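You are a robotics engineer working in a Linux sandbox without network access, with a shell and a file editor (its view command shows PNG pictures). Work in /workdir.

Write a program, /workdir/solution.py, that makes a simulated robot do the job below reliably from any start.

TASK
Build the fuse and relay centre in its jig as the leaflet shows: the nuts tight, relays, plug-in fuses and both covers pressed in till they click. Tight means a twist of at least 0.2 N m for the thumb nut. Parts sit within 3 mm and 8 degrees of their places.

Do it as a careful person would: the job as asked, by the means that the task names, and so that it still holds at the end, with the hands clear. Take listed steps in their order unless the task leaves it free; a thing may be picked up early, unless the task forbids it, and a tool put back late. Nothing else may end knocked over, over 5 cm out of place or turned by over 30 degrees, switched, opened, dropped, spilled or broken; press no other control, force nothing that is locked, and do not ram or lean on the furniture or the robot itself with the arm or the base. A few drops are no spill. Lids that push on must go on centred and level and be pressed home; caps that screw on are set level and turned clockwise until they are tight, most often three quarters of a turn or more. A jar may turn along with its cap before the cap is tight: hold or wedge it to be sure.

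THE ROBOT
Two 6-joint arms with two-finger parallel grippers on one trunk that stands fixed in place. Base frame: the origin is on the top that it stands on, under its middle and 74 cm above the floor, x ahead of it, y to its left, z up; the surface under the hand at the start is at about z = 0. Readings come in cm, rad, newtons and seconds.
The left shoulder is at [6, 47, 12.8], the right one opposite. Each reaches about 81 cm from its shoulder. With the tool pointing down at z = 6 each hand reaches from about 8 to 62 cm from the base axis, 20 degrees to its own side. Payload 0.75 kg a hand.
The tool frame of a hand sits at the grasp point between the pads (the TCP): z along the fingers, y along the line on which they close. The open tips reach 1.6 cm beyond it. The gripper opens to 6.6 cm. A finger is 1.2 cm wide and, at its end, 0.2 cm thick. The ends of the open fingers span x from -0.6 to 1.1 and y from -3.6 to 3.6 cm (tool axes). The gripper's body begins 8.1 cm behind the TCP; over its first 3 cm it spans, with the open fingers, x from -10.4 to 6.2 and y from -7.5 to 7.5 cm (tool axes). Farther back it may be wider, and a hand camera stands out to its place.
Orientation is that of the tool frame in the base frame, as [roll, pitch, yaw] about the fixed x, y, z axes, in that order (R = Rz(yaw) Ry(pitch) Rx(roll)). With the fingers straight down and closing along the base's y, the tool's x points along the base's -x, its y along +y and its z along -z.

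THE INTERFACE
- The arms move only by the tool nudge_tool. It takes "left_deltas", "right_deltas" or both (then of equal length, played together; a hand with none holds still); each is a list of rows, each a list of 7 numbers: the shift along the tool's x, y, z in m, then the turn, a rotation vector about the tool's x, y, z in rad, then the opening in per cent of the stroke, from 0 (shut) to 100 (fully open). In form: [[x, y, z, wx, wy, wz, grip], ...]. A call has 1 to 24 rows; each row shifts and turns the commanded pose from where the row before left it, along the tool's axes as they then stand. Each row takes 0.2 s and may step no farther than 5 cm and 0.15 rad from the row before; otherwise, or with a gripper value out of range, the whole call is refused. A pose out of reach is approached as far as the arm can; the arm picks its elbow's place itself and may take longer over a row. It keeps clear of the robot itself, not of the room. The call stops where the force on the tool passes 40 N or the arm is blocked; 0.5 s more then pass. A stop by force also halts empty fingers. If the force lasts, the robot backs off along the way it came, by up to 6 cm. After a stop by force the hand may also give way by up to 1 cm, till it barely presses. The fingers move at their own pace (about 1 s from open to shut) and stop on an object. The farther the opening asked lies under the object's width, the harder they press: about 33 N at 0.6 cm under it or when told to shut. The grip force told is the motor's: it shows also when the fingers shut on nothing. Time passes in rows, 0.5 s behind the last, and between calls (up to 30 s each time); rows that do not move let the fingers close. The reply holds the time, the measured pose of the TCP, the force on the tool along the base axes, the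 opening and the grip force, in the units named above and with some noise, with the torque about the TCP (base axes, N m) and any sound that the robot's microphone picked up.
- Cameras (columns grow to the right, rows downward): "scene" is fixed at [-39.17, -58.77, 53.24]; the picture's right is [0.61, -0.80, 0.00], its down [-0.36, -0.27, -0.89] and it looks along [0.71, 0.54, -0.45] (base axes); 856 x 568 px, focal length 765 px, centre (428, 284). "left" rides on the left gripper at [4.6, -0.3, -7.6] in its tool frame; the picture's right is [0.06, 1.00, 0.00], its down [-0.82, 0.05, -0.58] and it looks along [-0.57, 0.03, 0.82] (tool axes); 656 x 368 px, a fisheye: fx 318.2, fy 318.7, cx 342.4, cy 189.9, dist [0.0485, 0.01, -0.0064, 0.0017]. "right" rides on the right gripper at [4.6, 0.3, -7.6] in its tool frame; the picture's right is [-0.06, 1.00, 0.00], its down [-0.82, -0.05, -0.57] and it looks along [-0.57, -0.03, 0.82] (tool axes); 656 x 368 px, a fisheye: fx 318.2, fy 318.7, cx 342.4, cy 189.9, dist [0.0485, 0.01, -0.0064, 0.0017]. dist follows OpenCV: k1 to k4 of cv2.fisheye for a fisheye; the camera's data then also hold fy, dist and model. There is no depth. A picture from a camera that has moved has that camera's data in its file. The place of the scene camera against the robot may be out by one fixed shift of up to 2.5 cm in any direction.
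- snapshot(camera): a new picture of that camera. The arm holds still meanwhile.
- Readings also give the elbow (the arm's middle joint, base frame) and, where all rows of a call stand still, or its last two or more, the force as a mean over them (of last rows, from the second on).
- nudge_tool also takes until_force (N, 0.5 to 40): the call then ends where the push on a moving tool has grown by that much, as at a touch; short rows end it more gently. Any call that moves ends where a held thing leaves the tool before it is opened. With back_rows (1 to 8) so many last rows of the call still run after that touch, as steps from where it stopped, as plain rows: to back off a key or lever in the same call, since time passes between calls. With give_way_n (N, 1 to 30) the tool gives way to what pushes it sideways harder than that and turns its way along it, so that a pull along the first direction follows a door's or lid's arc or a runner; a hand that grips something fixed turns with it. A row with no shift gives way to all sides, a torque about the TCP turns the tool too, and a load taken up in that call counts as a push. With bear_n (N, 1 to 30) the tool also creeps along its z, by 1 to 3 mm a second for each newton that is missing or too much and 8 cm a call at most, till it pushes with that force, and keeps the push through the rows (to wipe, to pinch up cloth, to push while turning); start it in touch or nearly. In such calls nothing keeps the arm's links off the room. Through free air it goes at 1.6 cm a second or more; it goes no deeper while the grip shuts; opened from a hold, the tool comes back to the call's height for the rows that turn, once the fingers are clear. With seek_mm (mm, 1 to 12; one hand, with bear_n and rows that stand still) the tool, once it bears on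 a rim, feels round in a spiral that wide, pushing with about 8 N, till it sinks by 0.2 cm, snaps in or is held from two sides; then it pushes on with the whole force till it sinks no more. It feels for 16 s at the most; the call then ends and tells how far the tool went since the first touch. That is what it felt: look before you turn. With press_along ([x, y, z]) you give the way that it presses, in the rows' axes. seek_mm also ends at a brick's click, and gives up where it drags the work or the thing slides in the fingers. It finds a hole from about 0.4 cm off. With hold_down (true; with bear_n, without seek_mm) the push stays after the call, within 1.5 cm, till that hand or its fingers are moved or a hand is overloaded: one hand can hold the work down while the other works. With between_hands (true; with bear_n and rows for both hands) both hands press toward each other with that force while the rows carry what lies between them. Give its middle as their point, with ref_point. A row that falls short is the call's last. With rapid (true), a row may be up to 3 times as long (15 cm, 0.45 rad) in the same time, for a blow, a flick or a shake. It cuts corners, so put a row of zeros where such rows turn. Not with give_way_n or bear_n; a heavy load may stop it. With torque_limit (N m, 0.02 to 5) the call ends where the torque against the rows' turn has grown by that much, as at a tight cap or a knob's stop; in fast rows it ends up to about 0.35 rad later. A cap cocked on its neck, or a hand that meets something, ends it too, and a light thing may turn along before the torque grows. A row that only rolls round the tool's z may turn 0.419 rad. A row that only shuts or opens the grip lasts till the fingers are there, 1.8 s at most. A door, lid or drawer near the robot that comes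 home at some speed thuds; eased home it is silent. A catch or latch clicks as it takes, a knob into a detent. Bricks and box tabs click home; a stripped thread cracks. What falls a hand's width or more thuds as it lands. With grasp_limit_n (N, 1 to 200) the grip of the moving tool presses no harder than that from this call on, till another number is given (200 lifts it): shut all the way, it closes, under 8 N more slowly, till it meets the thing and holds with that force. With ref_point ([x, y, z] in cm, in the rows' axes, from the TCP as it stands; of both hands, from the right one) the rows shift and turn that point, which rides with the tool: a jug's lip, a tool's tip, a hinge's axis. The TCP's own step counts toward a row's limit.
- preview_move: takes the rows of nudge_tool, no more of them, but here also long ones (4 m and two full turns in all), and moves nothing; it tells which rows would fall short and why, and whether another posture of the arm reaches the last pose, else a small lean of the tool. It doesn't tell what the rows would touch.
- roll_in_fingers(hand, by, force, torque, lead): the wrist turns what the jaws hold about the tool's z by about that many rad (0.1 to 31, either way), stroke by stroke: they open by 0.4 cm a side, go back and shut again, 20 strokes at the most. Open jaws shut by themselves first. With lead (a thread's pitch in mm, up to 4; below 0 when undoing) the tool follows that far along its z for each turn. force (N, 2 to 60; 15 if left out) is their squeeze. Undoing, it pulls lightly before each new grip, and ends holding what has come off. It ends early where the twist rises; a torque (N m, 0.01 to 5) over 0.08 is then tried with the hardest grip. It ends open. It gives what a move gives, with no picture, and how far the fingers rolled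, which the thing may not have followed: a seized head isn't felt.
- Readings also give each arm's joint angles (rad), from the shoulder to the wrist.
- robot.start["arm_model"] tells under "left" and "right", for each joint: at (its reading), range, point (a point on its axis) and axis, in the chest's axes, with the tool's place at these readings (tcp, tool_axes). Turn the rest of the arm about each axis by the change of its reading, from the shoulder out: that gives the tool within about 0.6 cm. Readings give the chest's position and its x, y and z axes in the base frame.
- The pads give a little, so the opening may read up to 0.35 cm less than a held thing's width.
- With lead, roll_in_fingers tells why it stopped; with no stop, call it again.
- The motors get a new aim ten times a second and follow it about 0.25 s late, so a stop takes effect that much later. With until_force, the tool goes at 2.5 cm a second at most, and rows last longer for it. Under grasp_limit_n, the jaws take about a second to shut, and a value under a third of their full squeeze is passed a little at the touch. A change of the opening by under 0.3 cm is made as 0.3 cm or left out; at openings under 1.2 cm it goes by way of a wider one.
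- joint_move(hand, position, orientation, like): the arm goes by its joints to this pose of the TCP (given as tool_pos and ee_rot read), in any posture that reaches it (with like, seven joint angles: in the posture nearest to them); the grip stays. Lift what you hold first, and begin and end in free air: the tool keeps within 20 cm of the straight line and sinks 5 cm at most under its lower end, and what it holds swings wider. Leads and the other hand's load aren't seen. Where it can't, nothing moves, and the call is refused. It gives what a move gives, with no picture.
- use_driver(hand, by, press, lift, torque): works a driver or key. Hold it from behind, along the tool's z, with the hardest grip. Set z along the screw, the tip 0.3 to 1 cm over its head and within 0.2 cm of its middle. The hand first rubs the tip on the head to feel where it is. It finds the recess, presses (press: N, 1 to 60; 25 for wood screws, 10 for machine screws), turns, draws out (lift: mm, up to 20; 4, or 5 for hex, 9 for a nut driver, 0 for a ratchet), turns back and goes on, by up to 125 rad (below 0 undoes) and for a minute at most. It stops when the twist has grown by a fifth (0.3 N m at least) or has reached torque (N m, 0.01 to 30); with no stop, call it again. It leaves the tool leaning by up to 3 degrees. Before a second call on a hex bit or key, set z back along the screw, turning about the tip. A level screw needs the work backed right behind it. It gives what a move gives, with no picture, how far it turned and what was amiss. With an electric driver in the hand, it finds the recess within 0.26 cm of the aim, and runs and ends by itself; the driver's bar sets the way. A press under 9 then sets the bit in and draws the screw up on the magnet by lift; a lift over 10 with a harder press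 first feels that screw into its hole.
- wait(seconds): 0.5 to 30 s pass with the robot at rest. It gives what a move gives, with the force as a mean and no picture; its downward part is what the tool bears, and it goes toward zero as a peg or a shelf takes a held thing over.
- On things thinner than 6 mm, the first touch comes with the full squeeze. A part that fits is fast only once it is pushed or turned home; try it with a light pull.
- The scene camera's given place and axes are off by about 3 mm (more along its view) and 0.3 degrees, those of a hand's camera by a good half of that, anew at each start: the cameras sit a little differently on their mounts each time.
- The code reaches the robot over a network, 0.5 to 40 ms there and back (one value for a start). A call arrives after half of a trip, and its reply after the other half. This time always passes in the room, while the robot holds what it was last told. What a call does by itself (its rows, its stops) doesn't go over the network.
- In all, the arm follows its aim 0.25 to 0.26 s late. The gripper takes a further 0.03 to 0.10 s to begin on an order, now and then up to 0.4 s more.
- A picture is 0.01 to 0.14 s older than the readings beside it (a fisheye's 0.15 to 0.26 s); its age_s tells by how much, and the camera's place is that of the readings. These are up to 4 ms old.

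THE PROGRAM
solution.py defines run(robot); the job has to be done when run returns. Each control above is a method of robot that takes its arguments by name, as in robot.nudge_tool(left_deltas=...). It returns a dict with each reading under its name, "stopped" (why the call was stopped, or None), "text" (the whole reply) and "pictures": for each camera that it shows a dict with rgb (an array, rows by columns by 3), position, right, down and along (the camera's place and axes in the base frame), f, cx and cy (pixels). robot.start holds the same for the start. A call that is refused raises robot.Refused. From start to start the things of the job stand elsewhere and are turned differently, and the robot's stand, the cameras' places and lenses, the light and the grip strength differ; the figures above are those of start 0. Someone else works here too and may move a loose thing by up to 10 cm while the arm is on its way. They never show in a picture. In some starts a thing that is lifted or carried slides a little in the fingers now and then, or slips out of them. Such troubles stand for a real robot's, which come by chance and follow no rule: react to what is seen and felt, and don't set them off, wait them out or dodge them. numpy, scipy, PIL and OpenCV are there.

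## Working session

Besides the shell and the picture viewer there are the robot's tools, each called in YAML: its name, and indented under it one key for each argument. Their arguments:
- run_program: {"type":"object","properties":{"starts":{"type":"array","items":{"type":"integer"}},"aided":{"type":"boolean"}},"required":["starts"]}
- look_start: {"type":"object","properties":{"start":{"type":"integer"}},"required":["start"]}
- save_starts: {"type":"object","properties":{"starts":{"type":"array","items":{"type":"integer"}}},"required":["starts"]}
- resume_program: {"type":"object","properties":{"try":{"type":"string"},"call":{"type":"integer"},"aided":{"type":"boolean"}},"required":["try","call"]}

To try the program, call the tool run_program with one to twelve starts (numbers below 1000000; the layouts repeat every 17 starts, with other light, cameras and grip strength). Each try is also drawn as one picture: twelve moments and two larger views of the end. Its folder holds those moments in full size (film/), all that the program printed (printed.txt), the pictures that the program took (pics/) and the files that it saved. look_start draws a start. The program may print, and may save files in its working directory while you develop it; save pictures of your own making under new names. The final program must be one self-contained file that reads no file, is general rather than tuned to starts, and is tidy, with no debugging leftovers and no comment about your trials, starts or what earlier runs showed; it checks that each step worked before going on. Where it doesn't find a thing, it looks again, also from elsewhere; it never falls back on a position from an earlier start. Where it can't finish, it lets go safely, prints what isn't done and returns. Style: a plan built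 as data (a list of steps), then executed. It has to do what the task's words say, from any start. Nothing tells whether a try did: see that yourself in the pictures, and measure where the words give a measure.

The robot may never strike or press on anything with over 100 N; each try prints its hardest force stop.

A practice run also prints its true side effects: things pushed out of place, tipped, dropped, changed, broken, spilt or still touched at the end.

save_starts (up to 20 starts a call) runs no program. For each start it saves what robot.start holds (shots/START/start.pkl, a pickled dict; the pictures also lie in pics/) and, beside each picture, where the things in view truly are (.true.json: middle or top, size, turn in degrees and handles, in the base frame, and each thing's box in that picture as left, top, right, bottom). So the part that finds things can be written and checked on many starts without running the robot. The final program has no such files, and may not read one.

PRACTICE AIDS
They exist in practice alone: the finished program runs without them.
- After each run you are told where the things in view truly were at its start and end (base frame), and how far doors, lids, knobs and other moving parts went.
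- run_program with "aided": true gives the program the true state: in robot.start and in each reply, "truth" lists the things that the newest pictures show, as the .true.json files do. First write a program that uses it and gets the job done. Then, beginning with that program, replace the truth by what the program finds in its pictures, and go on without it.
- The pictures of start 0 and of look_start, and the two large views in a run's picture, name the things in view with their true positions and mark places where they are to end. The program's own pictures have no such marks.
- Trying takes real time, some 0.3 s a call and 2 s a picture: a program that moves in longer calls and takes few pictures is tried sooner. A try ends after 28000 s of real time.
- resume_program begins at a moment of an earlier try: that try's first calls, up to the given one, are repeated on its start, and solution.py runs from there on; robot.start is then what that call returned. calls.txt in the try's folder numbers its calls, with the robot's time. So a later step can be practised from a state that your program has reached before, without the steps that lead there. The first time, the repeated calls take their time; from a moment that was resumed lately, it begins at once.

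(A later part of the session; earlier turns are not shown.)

run_program:
  starts: [1028,1029,1030,1031,1032,1033,1034,1035,1036,1037,1038,1039]
  aided: true

```text
start 1028: the program ran to its end; ended at 2169 s after 1683 calls; force stops 2, the hardest at 45 N; side effects: none; picture: runs/046_start1028/film.png
truly, at the start (base frame, cm): copper busbar middle [21.3, 16.8, 0.7], turned -104.0 degrees; strip fuse middle [17.7, 8.1, 0.7], turned -68.0 degrees; strip fuse middle [50.2, 23.9, 0.7], turned 3.0 degrees; power relay middle [10.3, -5.0, 1.3], turned -138.0 degrees; power relay middle [16.6, -17.3, 1.3], turned -175.0 degrees; micro relay middle [11.1, -34.8, 0.8], turned 60.0 degrees; micro relay middle [17.2, -1.5, 0.8], turned 114.0 degrees; plug-in fuse middle [7.3, -29.0, 0.5], turned -171.0 degrees; plug-in fuse middle [31.8, -47.1, 0.5], turned -178.0 degrees; plug-in fuse middle [64.4, -29.3, 0.5], turned 52.0 degrees; plug-in fuse middle [43.1, -17.3, 0.5], turned -66.0 degrees; plug-in fuse middle [25.6, -47.1, 0.5], turned 42.0 degrees; plug-in fuse middle [46.0, -5.1, 0.5], turned 137.0 degrees; thumb nut middle [16.7, 38.8, 1.1], turned 89.0 degrees; thumb nut middle [41.0, 23.2, 1.9], turned -96.0 degrees; thumb nut middle [46.1, 4.4, 1.1], turned 19.0 degrees
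truly, at the end (base frame, cm): copper busbar middle [30.4, 9.2, 4.7], turned -90.0 degrees; strip fuse middle [33.0, 6.7, 4.6], turned -90.0 degrees; strip fuse middle [27.9, 6.7, 4.6], turned 90.0 degrees; power relay middle [27.8, -1.8, 3.7], turned -90.0 degrees; power relay middle [33.1, -1.8, 3.7], turned -90.0 degrees; micro relay middle [33.0, -6.0, 3.7], turned -90.0 degrees; micro relay middle [27.9, -6.0, 3.7], turned -90.0 degrees; plug-in fuse middle [33.0, -9.1, 3.4], turned -90.0 degrees; plug-in fuse middle [27.9, -11.7, 3.5], turned -90.0 degrees; plug-in fuse middle [33.1, -14.3, 3.4], turned -90.0 degrees; plug-in fuse middle [27.8, -9.1, 3.4], turned -90.0 degrees; plug-in fuse middle [33.0, -11.7, 3.4], turned -90.0 degrees; plug-in fuse middle [27.8, -14.3, 3.4], turned -90.0 degrees; thumb nut middle [33.1, 9.2, 5.5], turned -105.0 degrees; thumb nut middle [33.1, 4.1, 5.5], turned 87.0 degrees; thumb nut middle [27.9, 9.2, 5.5], turned 30.0 degrees
END troubles 6 t=2169 calls=1683 cpu=87 real=3082

start 1029: the program ran to its end; ended at 1998 s after 1545 calls; force stops 1, the hardest at 40 N; side effects: none; picture: runs/046_start1029/film.png
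truly, at the start (base frame, cm): copper busbar middle [24.9, 23.2, 1.5], turned 13.0 degrees; strip fuse middle [25.4, 47.8, 0.7], turned -130.0 degrees; strip fuse middle [34.2, 26.5, 1.6], turned 147.0 degrees; power relay middle [21.0, -7.2, 1.7], turned 157.0 degrees; power relay middle [43.8, -37.9, 1.3], turned 168.0 degrees; micro relay middle [39.7, -9.4, 1.0], turned -48.0 degrees; micro relay middle [32.2, -17.4, 0.8], turned -174.0 degrees; plug-in fuse middle [23.0, -13.9, 1.3], turned -143.0 degrees; plug-in fuse middle [46.2, -24.6, 0.5], turned -24.0 degrees; plug-in fuse middle [39.1, -18.0, 0.5], turned 89.0 degrees; plug-in fuse middle [13.1, -7.0, 0.5], turned 162.0 degrees; plug-in fuse middle [13.8, -13.6, 0.5], turned -85.0 degrees; plug-in fuse middle [21.5, 0.4, 0.7], turned -145.0 degrees; thumb nut middle [12.2, 30.6, 1.1], turned 104.0 degrees; thumb nut middle [16.6, 25.4, 1.1], turned -40.0 degrees; thumb nut middle [17.9, 8.5, 1.1], turned 147.0 degrees
truly, at the end (base frame, cm): copper busbar middle [30.5, 14.2, 4.7], turned -90.0 degrees; strip fuse middle [33.1, 11.7, 4.6], turned 90.0 degrees; strip fuse middle [27.9, 11.6, 4.6], turned 90.0 degrees; power relay middle [27.9, 3.3, 3.7], turned -90.0 degrees; power relay middle [33.1, 3.2, 3.7], turned -90.0 degrees; micro relay middle [27.9, -0.9, 3.7], turned -90.0 degrees; micro relay middle [33.1, -1.0, 3.7], turned -90.0 degrees; plug-in fuse middle [33.1, -4.1, 3.4], turned -90.0 degrees; plug-in fuse middle [27.9, -6.6, 3.4], turned -90.0 degrees; plug-in fuse middle [33.1, -9.3, 3.4], turned -90.0 degrees; plug-in fuse middle [27.9, -4.0, 3.4], turned -90.0 degrees; plug-in fuse middle [33.1, -6.7, 3.4], turned -90.0 degrees; plug-in fuse middle [27.9, -9.2, 3.4], turned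 -90.0 degrees; thumb nut middle [33.1, 14.2, 5.5], turned 35.0 degrees; thumb nut middle [27.9, 14.2, 5.5], turned -126.0 degrees; thumb nut middle [27.9, 9.1, 5.5], turned 89.0 degrees
END troubles 1 t=1998 calls=1545 cpu=81 real=2961

start 1030: the program ran to its end; ended at 2012 s after 1547 calls; force stops 1, the hardest at 40 N; side effects: none; picture: runs/046_start1030/film.png
truly, at the start (base frame, cm): copper busbar middle [15.3, 26.6, 0.7], turned -67.0 degrees; strip fuse middle [13.8, 0.8, 0.7], turned 92.0 degrees; strip fuse middle [18.6, 12.0, 0.7], turned -117.0 degrees; power relay middle [9.1, -21.4, 1.3], turned -176.0 degrees; power relay middle [61.1, -19.2, 1.3], turned 57.0 degrees; micro relay middle [38.4, -48.2, 0.8], turned -7.0 degrees; micro relay middle [45.7, 2.2, 0.8], turned -134.0 degrees; plug-in fuse middle [24.4, -50.1, 0.5], turned -106.0 degrees; plug-in fuse middle [16.2, -16.0, 0.5], turned -134.0 degrees; plug-in fuse middle [9.2, -8.4, 0.5], turned -113.0 degrees; plug-in fuse middle [31.4, -46.4, 0.5], turned -3.0 degrees; plug-in fuse middle [44.8, -10.9, 0.5], turned 23.0 degrees; plug-in fuse middle [18.5, -8.7, 0.5], turned -175.0 degrees; thumb nut middle [26.9, 18.3, 1.9], turned -177.0 degrees; thumb nut middle [9.4, 11.7, 1.1], turned -11.0 degrees; thumb nut middle [18.1, 42.5, 1.1], turned -73.0 degrees
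truly, at the end (base frame, cm): copper busbar middle [30.4, 9.2, 4.7], turned -90.0 degrees; strip fuse middle [33.0, 6.6, 4.6], turned 89.0 degrees; strip fuse middle [27.9, 6.6, 4.6], turned -90.0 degrees; power relay middle [33.1, -1.8, 3.7], turned -90.0 degrees; power relay middle [27.9, -1.8, 3.7], turned -90.0 degrees; micro relay middle [33.1, -6.0, 3.7], turned -90.0 degrees; micro relay middle [27.9, -6.0, 3.7], turned -90.0 degrees; plug-in fuse middle [33.1, -9.1, 3.4], turned -90.0 degrees; plug-in fuse middle [27.8, -11.7, 3.5], turned -90.0 degrees; plug-in fuse middle [33.0, -14.3, 3.5], turned -90.0 degrees; plug-in fuse middle [27.9, -9.1, 3.5], turned -90.0 degrees; plug-in fuse middle [33.0, -11.7, 3.5], turned -90.0 degrees; plug-in fuse middle [27.8, -14.3, 3.4], turned -90.0 degrees; thumb nut middle [27.9, 9.2, 5.5], turned 102.0 degrees; thumb nut middle [33.1, 4.1, 5.5], turned -101.0 degrees; thumb nut middle [33.1, 9.2, 5.5], turned 115.0 degrees
END troubles 0 t=2012 calls=1547 cpu=82 real=2779

start 1031: the program ran to its end; ended at 1956 s after 1499 calls; force stops 1, the hardest at 41 N; side effects: none; picture: runs/046_start1031/film.png
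truly, at the start (base frame, cm): copper busbar middle [16.7, 23.5, 0.7], turned -154.0 degrees; strip fuse middle [15.8, 0.7, 0.7], turned 149.0 degrees; strip fuse middle [43.8, 21.8, 0.8], turned 140.0 degrees; power relay middle [21.0, -17.4, 1.5], turned 179.0 degrees; power relay middle [33.3, -25.8, 1.3], turned -113.0 degrees; micro relay middle [37.0, -56.7, 0.8], turned -70.0 degrees; micro relay middle [14.3, -5.8, 0.8], turned -141.0 degrees; plug-in fuse middle [20.3, -7.6, 0.5], turned -23.0 degrees; plug-in fuse middle [43.1, -21.5, 0.5], turned -153.0 degrees; plug-in fuse middle [59.8, -34.4, 0.5], turned 70.0 degrees; plug-in fuse middle [43.5, -28.2, 0.5], turned 62.0 degrees; plug-in fuse middle [22.6, -54.3, 0.5], turned -75.0 degrees; plug-in fuse middle [21.7, -23.4, 0.7], turned -174.0 degrees; thumb nut middle [34.6, 31.6, 1.9], turned -69.0 degrees; thumb nut middle [27.4, 42.2, 1.1], turned 50.0 degrees; thumb nut middle [11.9, 13.7, 1.1], turned 171.0 degrees
truly, at the end (base frame, cm): copper busbar middle [30.4, 4.1, 4.7], turned 90.0 degrees; strip fuse middle [33.0, 1.6, 4.6], turned 90.0 degrees; strip fuse middle [27.9, 1.5, 4.6], turned 90.0 degrees; power relay middle [33.0, -6.8, 3.8], turned -90.0 degrees; power relay middle [27.8, -6.8, 3.7], turned -90.0 degrees; micro relay middle [33.0, -11.0, 3.7], turned -90.0 degrees; micro relay middle [27.8, -11.0, 3.7], turned -90.0 degrees; plug-in fuse middle [33.0, -14.1, 3.4], turned -90.0 degrees; plug-in fuse middle [27.8, -16.7, 3.4], turned -90.0 degrees; plug-in fuse middle [33.1, -19.3, 3.5], turned -90.0 degrees; plug-in fuse middle [27.8, -14.1, 3.5], turned -90.0 degrees; plug-in fuse middle [33.0, -16.7, 3.4], turned -90.0 degrees; plug-in fuse middle [27.8, -19.3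, 3.4], turned -90.0 degrees; thumb nut middle [27.9, 4.2, 5.5], turned 106.0 degrees; thumb nut middle [33.1, 4.1, 5.5], turned -73.0 degrees; thumb nut middle [33.1, -1.0, 5.5], turned -95.0 degrees
END troubles 0 t=1956 calls=1499 cpu=89 real=3017

start 1032: the program ran to its end; ended at 2254 s after 1745 calls; force stops 6, the hardest at 42 N; side effects: none; picture: runs/046_start1032/film.png
truly, at the start (base frame, cm): copper busbar middle [18.4, 10.9, 0.7], turned 23.0 degrees; strip fuse middle [19.6, 48.3, 0.7], turned 118.0 degrees; strip fuse middle [30.7, 21.5, 1.1], turned 34.0 degrees; power relay middle [15.9, -4.7, 1.3], turned 18.0 degrees; power relay middle [34.5, -40.2, 1.3], turned -32.0 degrees; micro relay middle [19.3, -13.7, 0.8], turned 168.0 degrees; micro relay middle [44.5, 3.8, 0.8], turned 47.0 degrees; plug-in fuse middle [38.9, -15.7, 0.5], turned 71.0 degrees; plug-in fuse middle [12.6, -19.0, 0.5], turned 67.0 degrees; plug-in fuse middle [32.3, -46.7, 0.5], turned -158.0 degrees; plug-in fuse middle [9.8, 0.1, 0.5], turned 55.0 degrees; plug-in fuse middle [43.6, -3.2, 0.5], turned -7.0 degrees; plug-in fuse middle [29.2, -17.7, 0.5], turned -10.0 degrees; thumb nut middle [24.6, 21.8, 1.3], turned 177.0 degrees; thumb nut middle [12.8, 10.0, 1.1], turned 21.0 degrees; thumb nut middle [42.4, 9.2, 1.1], turned -112.0 degrees
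truly, at the end (base frame, cm): copper busbar middle [30.6, 14.1, 4.7], turned -90.0 degrees; strip fuse middle [33.1, 11.5, 4.6], turned 90.0 degrees; strip fuse middle [28.0, 11.6, 4.6], turned -90.0 degrees; power relay middle [27.9, 3.2, 3.7], turned -90.0 degrees; power relay middle [33.1, 3.2, 3.7], turned -90.0 degrees; micro relay middle [33.2, -1.0, 3.7], turned -90.0 degrees; micro relay middle [28.0, -1.0, 3.7], turned -90.0 degrees; plug-in fuse middle [27.9, -6.7, 3.4], turned -90.0 degrees; plug-in fuse middle [33.2, -4.1, 3.5], turned -90.0 degrees; plug-in fuse middle [28.0, -4.1, 3.4], turned -90.0 degrees; plug-in fuse middle [33.1, -9.3, 3.4], turned -90.0 degrees; plug-in fuse middle [33.1, -6.7, 3.4], turned -90.0 degrees; plug-in fuse middle [27.9, -9.3, 3.4], turned -90.0 degrees; thumb nut middle [27.9, 14.2, 5.5], turned 145.0 degrees; thumb nut middle [33.1, 9.1, 5.5], turned -67.0 degrees; thumb nut middle [27.9, 9.1, 5.5], turned 55.0 degrees
END troubles 1 t=2254 calls=1745 cpu=100 real=3128

start 1033: the program ran to its end; ended at 2085 s after 1640 calls; force stops 0; side effects: none; picture: runs/046_start1033/film.png
truly, at the start (base frame, cm): copper busbar middle [19.1, 6.0, 0.7], turned 76.0 degrees; strip fuse middle [13.2, 13.4, 0.9], turned 172.0 degrees; strip fuse middle [60.1, 22.6, 0.7], turned 81.0 degrees; power relay middle [23.3, -38.0, 2.7], turned 0.0 degrees; power relay middle [26.8, -50.2, 1.3], turned 26.0 degrees; micro relay middle [14.6, -14.6, 0.8], turned -91.0 degrees; micro relay middle [8.2, -22.4, 0.8], turned 179.0 degrees; plug-in fuse middle [29.1, -56.1, 0.5], turned 77.0 degrees; plug-in fuse middle [13.3, -35.8, 0.5], turned -163.0 degrees; plug-in fuse middle [39.7, -7.3, 0.7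], turned -12.0 degrees; plug-in fuse middle [41.6, -20.0, 0.5], turned 76.0 degrees; plug-in fuse middle [38.0, -26.3, 0.5], turned -119.0 degrees; plug-in fuse middle [30.6, -27.8, 0.5], turned 114.0 degrees; thumb nut middle [37.5, 16.0, 1.1], turned -9.0 degrees; thumb nut middle [42.6, 5.3, 1.1], turned -179.0 degrees; thumb nut middle [11.8, -7.3, 1.1], turned -119.0 degrees
truly, at the end (base frame, cm): copper busbar middle [30.4, 4.2, 4.7], turned 90.0 degrees; strip fuse middle [33.0, 1.7, 4.6], turned -90.0 degrees; strip fuse middle [27.9, 1.6, 4.6], turned 90.0 degrees; power relay middle [33.1, -6.7, 3.7], turned 90.0 degrees; power relay middle [27.9, -6.8, 3.7], turned -90.0 degrees; micro relay middle [27.9, -11.0, 3.7], turned -90.0 degrees; micro relay middle [33.1, -10.9, 3.7], turned -90.0 degrees; plug-in fuse middle [27.9, -16.7, 3.4], turned -90.0 degrees; plug-in fuse middle [33.1, -14.0, 3.4], turned -90.0 degrees; plug-in fuse middle [33.1, -19.2, 3.4], turned -90.0 degrees; plug-in fuse middle [27.9, -14.1, 3.4], turned -90.0 degrees; plug-in fuse middle [33.1, -16.6, 3.4], turned -90.0 degrees; plug-in fuse middle [27.9, -19.3, 3.4], turned -90.0 degrees; thumb nut middle [33.1, 4.2, 5.5], turned 118.0 degrees; thumb nut middle [27.9, -0.9, 5.5], turned 62.0 degrees; thumb nut middle [33.1, -0.9, 5.5], turned -92.0 degrees
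END troubles 2 t=2085 calls=1640 cpu=86 real=3117

start 1034: the program ran to its end; ended at 2009 s after 1579 calls; force stops 3, the hardest at 42 N; side effects: none; picture: runs/046_start1034/film.png
truly, at the start (base frame, cm): copper busbar middle [23.0, 23.6, 0.7], turned 92.0 degrees; strip fuse middle [45.0, 44.6, 0.7], turned 10.0 degrees; strip fuse middle [13.9, 31.7, 0.7], turned 38.0 degrees; power relay middle [31.6, -16.3, 1.3], turned 83.0 degrees; power relay middle [6.2, -15.2, 1.3], turned -37.0 degrees; micro relay middle [16.3, -9.4, 0.8], turned 8.0 degrees; micro relay middle [5.2, -8.7, 0.8], turned 136.0 degrees; plug-in fuse middle [13.2, 12.0, 0.5], turned 124.0 degrees; plug-in fuse middle [43.3, -14.5, 0.5], turned 91.0 degrees; plug-in fuse middle [44.0, -7.0, 0.5], turned -13.0 degrees; plug-in fuse middle [25.5, -45.9, 0.5], turned -9.0 degrees; plug-in fuse middle [7.4, -25.5, 0.5], turned 59.0 degrees; plug-in fuse middle [15.8, -1.3, 0.5], turned 60.0 degrees; thumb nut middle [37.7, 21.4, 1.1], turned -124.0 degrees; thumb nut middle [30.2, 47.9, 1.1], turned 85.0 degrees; thumb nut middle [43.6, 23.4, 1.1], turned 54.0 degrees
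truly, at the end (base frame, cm): copper busbar middle [30.5, 14.1, 4.7], turned 90.0 degrees; strip fuse middle [33.1, 11.6, 4.6], turned -90.0 degrees; strip fuse middle [27.9, 11.7, 4.6], turned 90.0 degrees; power relay middle [27.9, 3.2, 3.7], turned -90.0 degrees; power relay middle [33.1, 3.2, 3.7], turned -90.0 degrees; micro relay middle [27.9, -1.0, 3.7], turned -90.0 degrees; micro relay middle [33.1, -1.0, 3.7], turned -90.0 degrees; plug-in fuse middle [27.9, -6.7, 3.4], turned -90.0 degrees; plug-in fuse middle [33.1, -4.1, 3.4], turned -90.0 degrees; plug-in fuse middle [33.0, -9.3, 3.4], turned -90.0 degrees; plug-in fuse middle [27.8, -4.1, 3.4], turned -90.0 degrees; plug-in fuse middle [33.1, -6.7, 3.4], turned -90.0 degrees; plug-in fuse middle [27.8, -9.3, 3.4], turned -90.0 degrees; thumb nut middle [27.9, 14.2, 5.5], turned -178.0 degrees; thumb nut middle [33.1, 14.2, 5.5], turned -89.0 degrees; thumb nut middle [27.9, 9.1, 5.5], turned 94.0 degrees
END troubles 3 t=2009 calls=1579 cpu=88 real=2959

start 1035: the program ran to its end; ended at 2118 s after 1611 calls; force stops 5, the hardest at 42 N; side effects: none; picture: runs/046_start1035/film.png
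truly, at the start (base frame, cm): copper busbar middle [44.1, 15.8, 0.7], turned -175.0 degrees; strip fuse middle [18.7, 39.9, 0.7], turned -82.0 degrees; strip fuse middle [43.1, 38.2, 1.5], turned 103.0 degrees; power relay middle [16.3, -14.8, 1.3], turned 60.0 degrees; power relay middle [10.7, -15.9, 1.3], turned -74.0 degrees; micro relay middle [14.1, -35.2, 0.8], turned 129.0 degrees; micro relay middle [33.0, -44.2, 0.8], turned 43.0 degrees; plug-in fuse middle [27.4, -51.0, 0.5], turned -31.0 degrees; plug-in fuse middle [42.1, -15.9, 0.5], turned 160.0 degrees; plug-in fuse middle [21.5, -0.6, 0.9], turned -180.0 degrees; plug-in fuse middle [41.7, -48.2, 0.5], turned 6.0 degrees; plug-in fuse middle [15.0, -22.3, 0.5], turned -2.0 degrees; plug-in fuse middle [40.0, -3.2, 0.5], turned -169.0 degrees; thumb nut middle [13.4, 3.1, 1.1], turned -53.0 degrees; thumb nut middle [44.3, 26.3, 1.3], turned -95.0 degrees; thumb nut middle [13.7, 15.1, 1.1], turned 72.0 degrees
truly, at the end (base frame, cm): copper busbar middle [30.5, 9.2, 4.7], turned -90.0 degrees; strip fuse middle [33.1, 6.6, 4.6], turned 90.0 degrees; strip fuse middle [27.9, 6.6, 4.6], turned 90.0 degrees; power relay middle [27.9, -1.8, 3.7], turned -90.0 degrees; power relay middle [33.1, -1.8, 3.7], turned -90.0 degrees; micro relay middle [33.1, -6.0, 3.7], turned -90.0 degrees; micro relay middle [27.9, -6.0, 3.7], turned -90.0 degrees; plug-in fuse middle [33.1, -9.1, 3.4], turned -90.0 degrees; plug-in fuse middle [27.9, -11.7, 3.4], turned -90.0 degrees; plug-in fuse middle [33.1, -14.3, 3.4], turned -90.0 degrees; plug-in fuse middle [27.9, -9.1, 3.4], turned -90.0 degrees; plug-in fuse middle [33.1, -11.7, 3.4], turned -90.0 degrees; plug-in fuse middle [27.9, -14.3, 3.5], turned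 -90.0 degrees; thumb nut middle [33.1, 4.1, 5.5], turned 123.0 degrees; thumb nut middle [27.9, 4.1, 5.5], turned 128.0 degrees; thumb nut middle [28.0, 9.2, 5.5], turned -118.0 degrees
END troubles 2 t=2118 calls=1611 cpu=97 real=3043

start 1036: the program ran to its end; ended at 2183 s after 1697 calls; force stops 4, the hardest at 40 N; side effects: none; picture: runs/046_start1036/film.png
truly, at the start (base frame, cm): copper busbar middle [17.6, 33.6, 0.7], turned -18.0 degrees; strip fuse middle [40.3, 22.1, 0.7], turned 97.0 degrees; strip fuse middle [39.8, 33.9, 1.5], turned -37.0 degrees; power relay middle [42.5, 0.1, 1.3], turned 178.0 degrees; power relay middle [30.4, -35.0, 1.3], turned -163.0 degrees; micro relay middle [16.7, 16.6, 0.8], turned -141.0 degrees; micro relay middle [14.6, 6.8, 0.8], turned -134.0 degrees; plug-in fuse middle [19.6, -11.3, 0.5], turned 143.0 degrees; plug-in fuse middle [11.9, -21.1, 0.5], turned 122.0 degrees; plug-in fuse middle [27.6, -10.7, 0.5], turned 163.0 degrees; plug-in fuse middle [20.5, 4.9, 0.5], turned 52.0 degrees; plug-in fuse middle [13.5, -29.3, 0.5], turned -165.0 degrees; plug-in fuse middle [17.2, -5.3, 0.5], turned 14.0 degrees; thumb nut middle [21.2, 54.3, 1.1], turned -118.0 degrees; thumb nut middle [45.1, 22.5, 1.1], turned 21.0 degrees; thumb nut middle [44.0, 5.6, 1.1], turned 5.0 degrees
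truly, at the end (base frame, cm): strip fuse middle [33.1, 16.6, 4.6], turned 90.0 degrees; strip fuse middle [27.9, 16.5, 4.6], turned -90.0 degrees; power relay middle [28.0, 8.1, 3.7], turned -90.0 degrees; power relay middle [33.1, 8.1, 3.7], turned -90.0 degrees; micro relay middle [28.0, 3.9, 3.7], turned -90.0 degrees; micro relay middle [33.2, 3.9, 3.7], turned -90.0 degrees; plug-in fuse middle [28.0, -1.8, 3.5], turned -90.0 degrees; plug-in fuse middle [33.1, 0.8, 3.4], turned -90.0 degrees; plug-in fuse middle [28.0, 0.8, 3.4], turned -90.0 degrees; plug-in fuse middle [33.2, -4.4, 3.4], turned -90.0 degrees; plug-in fuse middle [33.2, -1.8, 3.4], turned -90.0 degrees; plug-in fuse middle [28.0, -4.4, 3.4], turned -90.0 degrees; thumb nut middle [33.2, 19.1, 5.5], turned 96.0 degrees; thumb nut middle [33.2, 14.0, 5.5], turned -70.0 degrees; thumb nut middle [28.0, 14.0, 5.5], turned -123.0 degrees; thumb nut middle [28.0, 19.1, 5.5], turned 18.0 degrees
END troubles 3 t=2182 calls=1697 cpu=79 real=3251

start 1037: the program ran to its end; ended at 2052 s after 1577 calls; force stops 3, the hardest at 40 N; side effects: none; picture: runs/046_start1037/film.png
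truly, at the start (base frame, cm): copper busbar middle [37.4, 42.6, 2.0], turned -53.0 degrees; strip fuse middle [18.1, 18.9, 0.7], turned -57.0 degrees; strip fuse middle [43.0, 19.3, 0.7], turned 100.0 degrees; power relay middle [40.2, -13.2, 1.5], turned 21.0 degrees; power relay middle [17.6, -14.7, 1.3], turned -61.0 degrees; micro relay middle [20.9, -5.7, 0.8], turned -111.0 degrees; micro relay middle [9.3, -3.5, 0.8], turned 91.0 degrees; plug-in fuse middle [44.0, -12.0, 0.5], turned 33.0 degrees; plug-in fuse middle [42.6, 6.3, 0.5], turned 58.0 degrees; plug-in fuse middle [40.8, 0.0, 0.5], turned -20.0 degrees; plug-in fuse middle [15.9, -5.3, 0.5], turned -105.0 degrees; plug-in fuse middle [4.8, -21.7, 0.5], turned -119.0 degrees; plug-in fuse middle [35.1, -18.1, 0.5], turned -27.0 degrees; thumb nut middle [41.4, 31.9, 1.9], turned 162.0 degrees; thumb nut middle [33.9, 48.7, 1.1], turned -123.0 degrees; thumb nut middle [9.7, 25.7, 1.1], turned -129.0 degrees
truly, at the end (base frame, cm): copper busbar middle [30.4, 14.2, 4.7], turned -90.0 degrees; strip fuse middle [33.0, 11.6, 4.6], turned -90.0 degrees; strip fuse middle [27.9, 11.6, 4.6], turned 90.0 degrees; power relay middle [27.9, 3.3, 3.7], turned -90.0 degrees; power relay middle [33.1, 3.3, 3.7], turned -90.0 degrees; micro relay middle [27.8, -0.9, 3.7], turned -90.0 degrees; micro relay middle [33.0, -0.9, 3.7], turned -90.0 degrees; plug-in fuse middle [33.0, -4.0, 3.4], turned -90.0 degrees; plug-in fuse middle [27.8, -6.6, 3.4], turned -90.0 degrees; plug-in fuse middle [33.0, -9.2, 3.4], turned -90.0 degrees; plug-in fuse middle [27.9, -4.0, 3.4], turned -90.0 degrees; plug-in fuse middle [33.1, -6.6, 3.4], turned -90.0 degrees; plug-in fuse middle [27.8, -9.2, 3.4], turned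 -90.0 degrees; thumb nut middle [33.0, 9.1, 5.5], turned 47.0 degrees; thumb nut middle [27.8, 14.2, 5.5], turned 36.0 degrees; thumb nut middle [33.0, 14.2, 5.5], turned 46.0 degrees
END troubles 0 t=2052 calls=1577 cpu=92 real=3064

start 1038: the program ran to its end; ended at 2168 s after 1640 calls; force stops 1, the hardest at 40 N; side effects: none; picture: runs/046_start1038/film.png
truly, at the start (base frame, cm): copper busbar middle [21.3, 14.4, 1.3], turned -25.0 degrees; strip fuse middle [20.1, 32.0, 1.5], turned 87.0 degrees; strip fuse middle [31.4, 40.5, 0.7], turned -51.0 degrees; power relay middle [30.5, -25.2, 1.8], turned -77.0 degrees; power relay middle [42.7, -16.9, 1.3], turned -19.0 degrees; micro relay middle [11.8, -12.4, 0.8], turned 44.0 degrees; micro relay middle [39.5, -6.5, 1.1], turned 0.0 degrees; plug-in fuse middle [8.2, -28.0, 0.5], turned 48.0 degrees; plug-in fuse middle [38.0, -24.7, 1.0], turned -90.0 degrees; plug-in fuse middle [16.2, -28.1, 0.5], turned 51.0 degrees; plug-in fuse middle [42.3, -49.8, 0.5], turned 106.0 degrees; plug-in fuse middle [32.6, -50.6, 0.5], turned 15.0 degrees; plug-in fuse middle [11.6, -18.4, 0.5], turned 174.0 degrees; thumb nut middle [19.3, 0.0, 1.1], turned 174.0 degrees; thumb nut middle [36.8, 13.3, 1.2], turned 142.0 degrees; thumb nut middle [42.4, 9.0, 1.1], turned 37.0 degrees
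truly, at the end (base frame, cm): copper busbar middle [30.5, 4.2, 4.7], turned -90.0 degrees; strip fuse middle [33.0, 1.7, 4.6], turned 90.0 degrees; strip fuse middle [27.9, 1.7, 4.6], turned -89.0 degrees; power relay middle [33.1, -6.8, 3.7], turned -90.0 degrees; power relay middle [27.9, -6.7, 3.7], turned -90.0 degrees; micro relay middle [33.1, -11.0, 3.7], turned -90.0 degrees; micro relay middle [27.9, -10.9, 3.7], turned -90.0 degrees; plug-in fuse middle [33.1, -14.1, 3.4], turned -90.0 degrees; plug-in fuse middle [27.9, -16.6, 3.4], turned -90.0 degrees; plug-in fuse middle [27.8, -14.0, 3.4], turned -90.0 degrees; plug-in fuse middle [33.0, -19.3, 3.4], turned -90.0 degrees; plug-in fuse middle [33.1, -16.7, 3.5], turned -90.0 degrees; plug-in fuse middle [27.9, -19.2, 3.4], turned -90.0 degrees; thumb nut middle [27.9, 4.2, 5.5], turned 45.0 degrees; thumb nut middle [33.1, 4.2, 5.5], turned 151.0 degrees; thumb nut middle [33.1, -0.9, 5.5], turned -59.0 degrees
END troubles 1 t=2168 calls=1640 cpu=114 real=3328

start 1039: the program crashed; ended at 4679 s after 3201 calls; force stops 2, the hardest at 41 N; side effects: fc fuse6 is still touched; picture: runs/046_start1039/film.png
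truly, at the start (base frame, cm): copper busbar middle [26.4, 41.2, 1.5], turned -67.0 degrees; strip fuse middle [17.9, 2.1, 0.7], turned 127.0 degrees; strip fuse middle [25.8, 28.7, 1.5], turned 87.0 degrees; power relay middle [39.6, -14.0, 1.8], turned 0.0 degrees; power relay middle [7.7, -20.9, 1.3], turned -67.0 degrees; micro relay middle [24.0, -40.4, 0.8], turned -49.0 degrees; micro relay middle [15.7, -8.5, 0.8], turned 44.0 degrees; plug-in fuse middle [8.6, -30.3, 0.5], turned 154.0 degrees; plug-in fuse middle [19.9, -35.2, 1.7], turned 180.0 degrees; plug-in fuse middle [40.8, -0.7, 0.5], turned 83.0 degrees; plug-in fuse middle [15.1, -14.3, 0.5], turned -134.0 degrees; plug-in fuse middle [37.2, -42.3, 0.5], turned -95.0 degrees; plug-in fuse middle [31.3, -42.9, 0.5], turned -35.0 degrees; thumb nut middle [3.1, 14.7, 1.1], turned -41.0 degrees; thumb nut middle [42.0, 16.6, 1.1], turned 16.0 degrees; thumb nut middle [31.1, 23.4, 1.2], turned -174.0 degrees
truly, at the end (base frame, cm): copper busbar middle [30.5, 14.1, 4.7], turned -91.0 degrees; strip fuse middle [33.1, 11.6, 4.6], turned 90.0 degrees; strip fuse middle [27.9, 11.5, 4.6], turned 89.0 degrees; power relay middle [27.9, 3.2, 3.7], turned -90.0 degrees; power relay middle [33.1, 3.2, 3.7], turned -90.0 degrees; micro relay middle [33.1, -1.0, 3.7], turned -90.0 degrees; micro relay middle [27.9, -1.0, 3.7], turned -90.0 degrees; plug-in fuse middle [33.0, -4.1, 3.4], turned -90.0 degrees; plug-in fuse middle [27.9, -6.7, 3.4], turned 90.0 degrees; plug-in fuse middle [33.0, -9.4, 3.4], turned -90.0 degrees; plug-in fuse middle [27.9, -4.1, 3.4], turned -90.0 degrees; plug-in fuse middle [33.0, -6.7, 3.4], turned -90.0 degrees; plug-in fuse middle [45.4, -45.6, 3.4], turned -30.0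 degrees; thumb nut middle [27.9, 14.1, 5.5], turned -107.0 degrees; thumb nut middle [27.9, 9.0, 5.5], turned 143.0 degrees; thumb nut middle [33.1, 9.0, 5.5], turned -57.0 degrees
END troubles 6 t=4679 calls=3201 cpu=523 real=5345
limit
```

```bash
cd /workdir && grep -h "TROUBLE\|STOPPED" runs/046_*/log.txt | cut -c1-160 | head -40; echo; grep -n "CKPT\|TROUBLE" runs/046_start1039/log.txt | cut -c1-140 | tail -14
```

```text
 666   TROUBLE thumb nut 2, near row the nut is not tight
 686   TROUBLE thumb nut 2, near row the nut is not tight
 708   TROUBLE thumb nut 2, near row the nut is not tight
 728   TROUBLE thumb nut 2, near row the nut is not tight
 749   TROUBLE thumb nut 2, near row the nut is not tight
 772   TROUBLE thumb nut 2, near row the nut is not tight
 549   TROUBLE thumb nut 2, far row the nut is not tight
 755   TROUBLE power relay, far row it did not click
 453   TROUBLE thumb nut 1, near row the nut is not tight
 694   TROUBLE thumb nut 2, near row the nut is not tight
 623   TROUBLE thumb nut 2, near row the nut is not tight
 644   TROUBLE thumb nut 2, near row the nut is not tight
 664   TROUBLE thumb nut 2, near row the nut is not tight
 545   TROUBLE thumb nut 2, far row the nut is not tight
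1015   TROUBLE micro relay, near row it did not click
 638   TROUBLE thumb nut 2, near row the nut is not tight
 659   TROUBLE thumb nut 2, near row the nut is not tight
 683   TROUBLE thumb nut 2, near row the nut is not tight
 639   TROUBLE thumb nut 2, far row the nut is not tight
 556   TROUBLE 100 A strip fuse it was not found
 874   TROUBLE 100 A strip fuse it was not found
1148   TROUBLE 100 A strip fuse it was not found
1465   TROUBLE 100 A strip fuse it was not found
1836   TROUBLE 100 A strip fuse it was not found
2179   TROUBLE thumb nut 1, near row the nut is not tight

388:2086 CKPT thumb nut 1, near row t=3210 cpu=481 real=3208
417:2179   TROUBLE thumb nut 1, near row the nut is not tight
424:2205 CKPT thumb nut 2, far row t=3362 cpu=482 real=3417
461:2324 CKPT thumb nut 2, near row t=3522 cpu=488 real=3625
492:2427 CKPT power relay, far row t=3654 cpu=490 real=3820
526:2517 CKPT power relay, near row t=3781 cpu=494 real=3987
560:2605 CKPT micro relay, far row t=3898 cpu=498 real=4153
593:2692 CKPT micro relay, near row t=4011 cpu=501 real=4312
618:2751 CKPT 20 A fuse, far row t=4095 cpu=503 real=4462
654:2841 CKPT 30 A fuse, near row t=4216 cpu=506 real=4659
688:2928 CKPT 40 A fuse, far row t=4324 cpu=509 real=4815
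720:3012 CKPT 20 A fuse, near row t=4434 cpu=511 real=4981
746:3073 CKPT 30 A fuse, far row t=4517 cpu=519 real=5130
779:3159 CKPT 60 A fuse, near row t=4634 cpu=522 real=5306
```

View /workdir/runs/046_start1039/film.png

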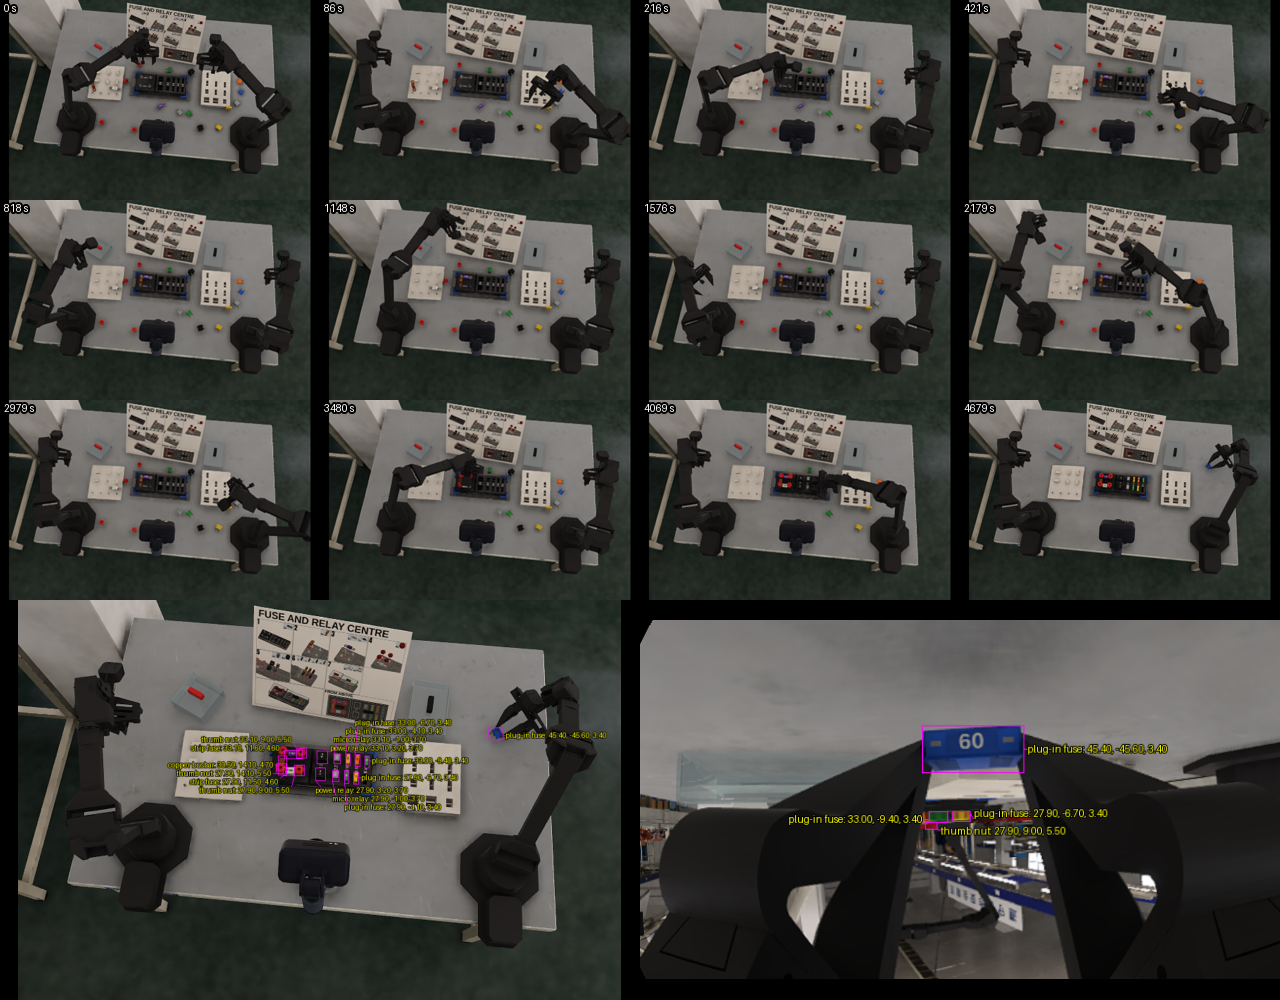

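```bash
cd /workdir && sed -n 1,400p runs/046_start1039/log.txt | grep -v "^ *[0-9]* *\(nudge\|snap\)" | grep -n "100 A\|CKPT\|TROUBLE" | cut -c1-170 | head -70
```

```text
19: 109   stock 100 A strip fuse [ 41.4 -21.6   3. ] merit 0.24 score 0.39
20: 110 CKPT busbar t=192 cpu=45 real=338
36: 152 CKPT 150 A strip fuse t=232 cpu=47 real=384
52: 194 CKPT 100 A strip fuse t=270 cpu=49 real=425
53: 201   examine 100 A strip fuse 2 [ 41.87 -21.37   1.46] up [ 0.    1.   -0.01] score 0.53 doubt 0.96 odd 0.80
54: 204   examine 100 A strip fuse 3 [ 41.53 -21.52   2.22] up [-0.3   0.    0.95] score 0.24 doubt 0.93 odd 0.81
55: 208   examine 100 A strip fuse 4 [ 41.05 -21.4    3.13] up [ 0.01 -0.06 -1.  ] score 0.11 doubt 0.99 odd 0.00
56: 217   stock 100 A strip fuse [ 27.7 -23.4   3.3] merit 0.24 score 0.37
57: 223   examine 100 A strip fuse 2 [ 26.8  -22.87   2.87] up [-0.05  0.09  0.99] score 0.27 doubt 0.97 odd 0.16
58: 235   stock 100 A strip fuse [ 22.6 -21.    2. ] merit 0.19 score 0.32
59: 241   examine 100 A strip fuse 2 [ 22.77 -20.77   2.2 ] up [0.21 0.05 0.98] score 0.32 doubt 0.81 odd 0.83
60: 245   examine 100 A strip fuse 3 [ 22.94 -20.77   3.59] up [ 0.28  0.95 -0.14] score 0.38 doubt 0.76 odd 0.00
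61: 248   examine 100 A strip fuse 4 [ 22.24 -21.39   3.03] up [0.   0.11 0.99] score 0.22 doubt 0.91 odd 0.00
62: 257   stock 100 A strip fuse [ 23.2 -34.6   2.8] merit 0.15 score 0.31
63: 263   examine 100 A strip fuse 2 [ 22.85 -34.75   2.78] up [-0.2   0.01 -0.98] score 0.23 doubt 0.55 odd 0.36
64: 266   examine 100 A strip fuse 3 [ 24.49 -35.08   2.49] up [ 0.03 -0.57  0.82] score 0.33 doubt 0.75 odd 0.67
65: 270   examine 100 A strip fuse 4 [ 22.73 -34.51   2.86] up [-0.03 -0.12  0.99] score 0.24 doubt 0.91 odd 0.25
66: 279   stock 100 A strip fuse [ 24.7 -21.4   3.6] merit 0.44 score 0.47
67: 285   examine 100 A strip fuse 2 [ 24.58 -20.89   2.21] up [ 0.13 -0.08  0.99] score 0.46 doubt 0.68 odd 0.89
68: 288   examine 100 A strip fuse 3 [ 22.12 -21.47   2.05] up [ 0.13 -0.01 -0.99] score 0.29 doubt 0.97 odd 0.84
69: 291   examine 100 A strip fuse 4 [ 24.5  -20.93   2.65] up [-0.02 -0.06  1.  ] score 0.25 doubt 0.92 odd 0.30
86: 376   stock 100 A strip fuse [ 23.4 -21.1   3.4] merit 0.15 score 0.32
87: 384   examine 100 A strip fuse 2 [ 22.25 -21.4    2.84] up [-0.66  0.08  0.74] score 0.31 doubt 0.90 odd 0.58
88: 387   examine 100 A strip fuse 3 [ 23.69 -21.37   2.95] up [-0.72  0.    0.69] score 0.29 doubt 0.87 odd 0.58
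89: 390   examine 100 A strip fuse 4 [ 22.76 -20.9    2.77] up [ 0.57  0.02 -0.82] score 0.22 doubt 0.74 odd 0.67
106: 532   stock 100 A strip fuse [ 41.2 -21.5   2.9] merit 0.16 score 0.32
107: 540   examine 100 A strip fuse 2 [ 41.83 -21.39   1.49] up [-0.02  1.   -0.02] score 0.55 doubt 0.98 odd 0.84
108: 543   examine 100 A strip fuse 3 [ 40.91 -20.8    3.29] up [0.01 1.   0.06] score 0.18 doubt 0.39 odd 0.00
109: 547   examine 100 A strip fuse 4 [ 41.12 -21.16   3.09] up [ 0.04 -0.06 -1.  ] score 0.12 doubt 0.97 odd 0.00
110: 556   TROUBLE 100 A strip fuse it was not found
127: 633   stock 100 A strip fuse [ 41.5 -21.6   2.4] merit 0.13 score 0.28
128: 641   examine 100 A strip fuse 2 [ 41.59 -21.37   1.74] up [0.01 0.01 1.  ] score 0.38 doubt 0.99 odd 0.91
129: 644   examine 100 A strip fuse 3 [ 40.5  -21.24   3.23] up [ 0.09  0.09 -0.99] score 0.12 doubt 0.97 odd 0.00
130: 648   examine 100 A strip fuse 4 [ 40.9  -21.33   3.3 ] up [-0.05 -0.15 -0.99] score 0.08 doubt 1.00 odd 0.00
131: 657   stock 100 A strip fuse [ 27.3 -23.8   3.1] merit 0.25 score 0.35
132: 663   examine 100 A strip fuse 2 [ 27.13 -23.61   2.95] up [ 0.03 -0.35  0.94] score 0.26 doubt 0.87 odd 0.22
133: 675   stock 100 A strip fuse [ 22.8 -21.5   2.8] merit 0.22 score 0.34
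134: 681   examine 100 A strip fuse 2 [ 22.7  -21.01   2.41] up [0.03 0.65 0.76] score 0.32 doubt 1.00 odd 0.67
135: 684   examine 100 A strip fuse 3 [ 22.69 -21.01   2.33] up [0.03 0.58 0.81] score 0.31 doubt 0.86 odd 0.60
136: 687   examine 100 A strip fuse 4 [ 22.2  -21.5    2.36] up [-0.35  0.03  0.94] score 0.25 doubt 0.96 odd 0.70
137: 696   stock 100 A strip fuse [ 23.8 -35.3   3.1] merit 0.14 score 0.30
138: 702   examine 100 A strip fuse 2 [ 22.91 -35.4    3.27] up [-0.11  0.99  0.09] score 0.27 doubt 0.97 odd 0.26
139: 705   examine 100 A strip fuse 3 [ 23.68 -35.37   3.35] up [-0.14  0.99  0.09] score 0.28 doubt 0.48 odd 0.19
156: 850   stock 100 A strip fuse [ 21.7 -28.    3.1] merit 0.15 score 0.31
157: 858   examine 100 A strip fuse 2 [ 22.37 -26.5    2.46] up [-0.01 -0.54  0.84] score 0.34 doubt 0.73 odd 0.66
158: 861   examine 100 A strip fuse 3 [ 22.09 -25.95   3.2 ] up [ 0.07 -0.98  0.2 ] score 0.26 doubt 0.63 odd 0.18
159: 865   examine 100 A strip fuse 4 [ 22.02 -27.28   2.7 ] up [-0.01 -0.98  0.21] score 0.28 doubt 0.91 odd 0.53
160: 874   TROUBLE 100 A strip fuse it was not found
177: 951   stock 100 A strip fuse [ 22.1 -21.5   2.4] merit 0.18 score 0.34
178: 959   examine 100 A strip fuse 2 [ 22.02 -21.39   3.39] up [ 0.09  0.98 -0.17] score 0.29 doubt 0.81 odd 0.00
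179: 962   examine 100 A strip fuse 3 [ 23.27 -21.26   2.77] up [-0.68  0.2   0.71] score 0.29 doubt 0.71 odd 0.61
180: 965   examine 100 A strip fuse 4 [ 22.77 -20.89   2.82] up [ 0.58  0.01 -0.81] score 0.23 doubt 0.77 odd 0.70
181: 974   stock 100 A strip fuse [ 21.9 -23.5   2.9] merit 0.14 score 0.30
182: 980   examine 100 A strip fuse 2 [ 21.98 -23.92   3.37] up [-0.13 -0.98  0.15] score 0.30 doubt 0.98 odd 0.16
199:1124   stock 100 A strip fuse [ 22.9 -34.8   2.9] merit 0.16 score 0.31
200:1132   examine 100 A strip fuse 2 [ 23.01 -35.39   3.27] up [-0.09  0.99  0.08] score 0.26 doubt 0.84 odd 0.26
201:1135   examine 100 A strip fuse 3 [ 23.68 -35.34   3.23] up [ 0.   -0.99  0.16] score 0.26 doubt 0.99 odd 0.23
202:1139   examine 100 A strip fuse 4 [ 22.78 -34.58   2.45] up [ 0.24 -0.25  0.94] score 0.26 doubt 0.57 odd 0.72
203:1148   TROUBLE 100 A strip fuse it was not found
220:1225   stock 100 A strip fuse [ 23.  -35.1   2.9] merit 0.13 score 0.26
221:1233   examine 100 A strip fuse 2 [ 22.95 -34.65   2.94] up [-0.08 -0.05  1.  ] score 0.24 doubt 0.74 odd 0.26
222:1236   examine 100 A strip fuse 3 [ 24.27 -34.99   2.56] up [-0.   -0.58  0.82] score 0.32 doubt 0.86 odd 0.68
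223:1240   examine 100 A strip fuse 4 [ 22.82 -34.67   2.83] up [-0.2  -0.06 -0.98] score 0.22 doubt 1.00 odd 0.35
224:1249   stock 100 A strip fuse [ 24.3 -21.2   3.1] merit 0.46 score 0.49
225:1255   examine 100 A strip fuse 2 [ 22.86 -20.77   3.14] up [0.02 1.   0.08] score 0.28 doubt 0.84 odd 0.10
226:1258   examine 100 A strip fuse 3 [ 22.64 -20.96   2.  ] up [ 0.08  0.06 -1.  ] score 0.26 doubt 0.95 odd 0.84
227:1261   examine 100 A strip fuse 4 [ 22.53 -21.41   2.77] up [-0.59 -0.27  0.76] score 0.24 doubt 0.88 odd 0.64
228:1270   stock 100 A strip fuse [ 22.9 -20.9   2.7] merit 0.18 score 0.31
229:1276   examine 100 A strip fuse 2 [ 22.66 -20.92   3.11] up [ 0.09  0.02 -1.  ] score 0.22 doubt 0.77 odd 0.00
230:1279   examine 100 A strip fuse 3 [ 22.06 -21.04   3.12] up [-0.01  0.08 -1.  ] score 0.13 doubt 0.98 odd 0.00
```

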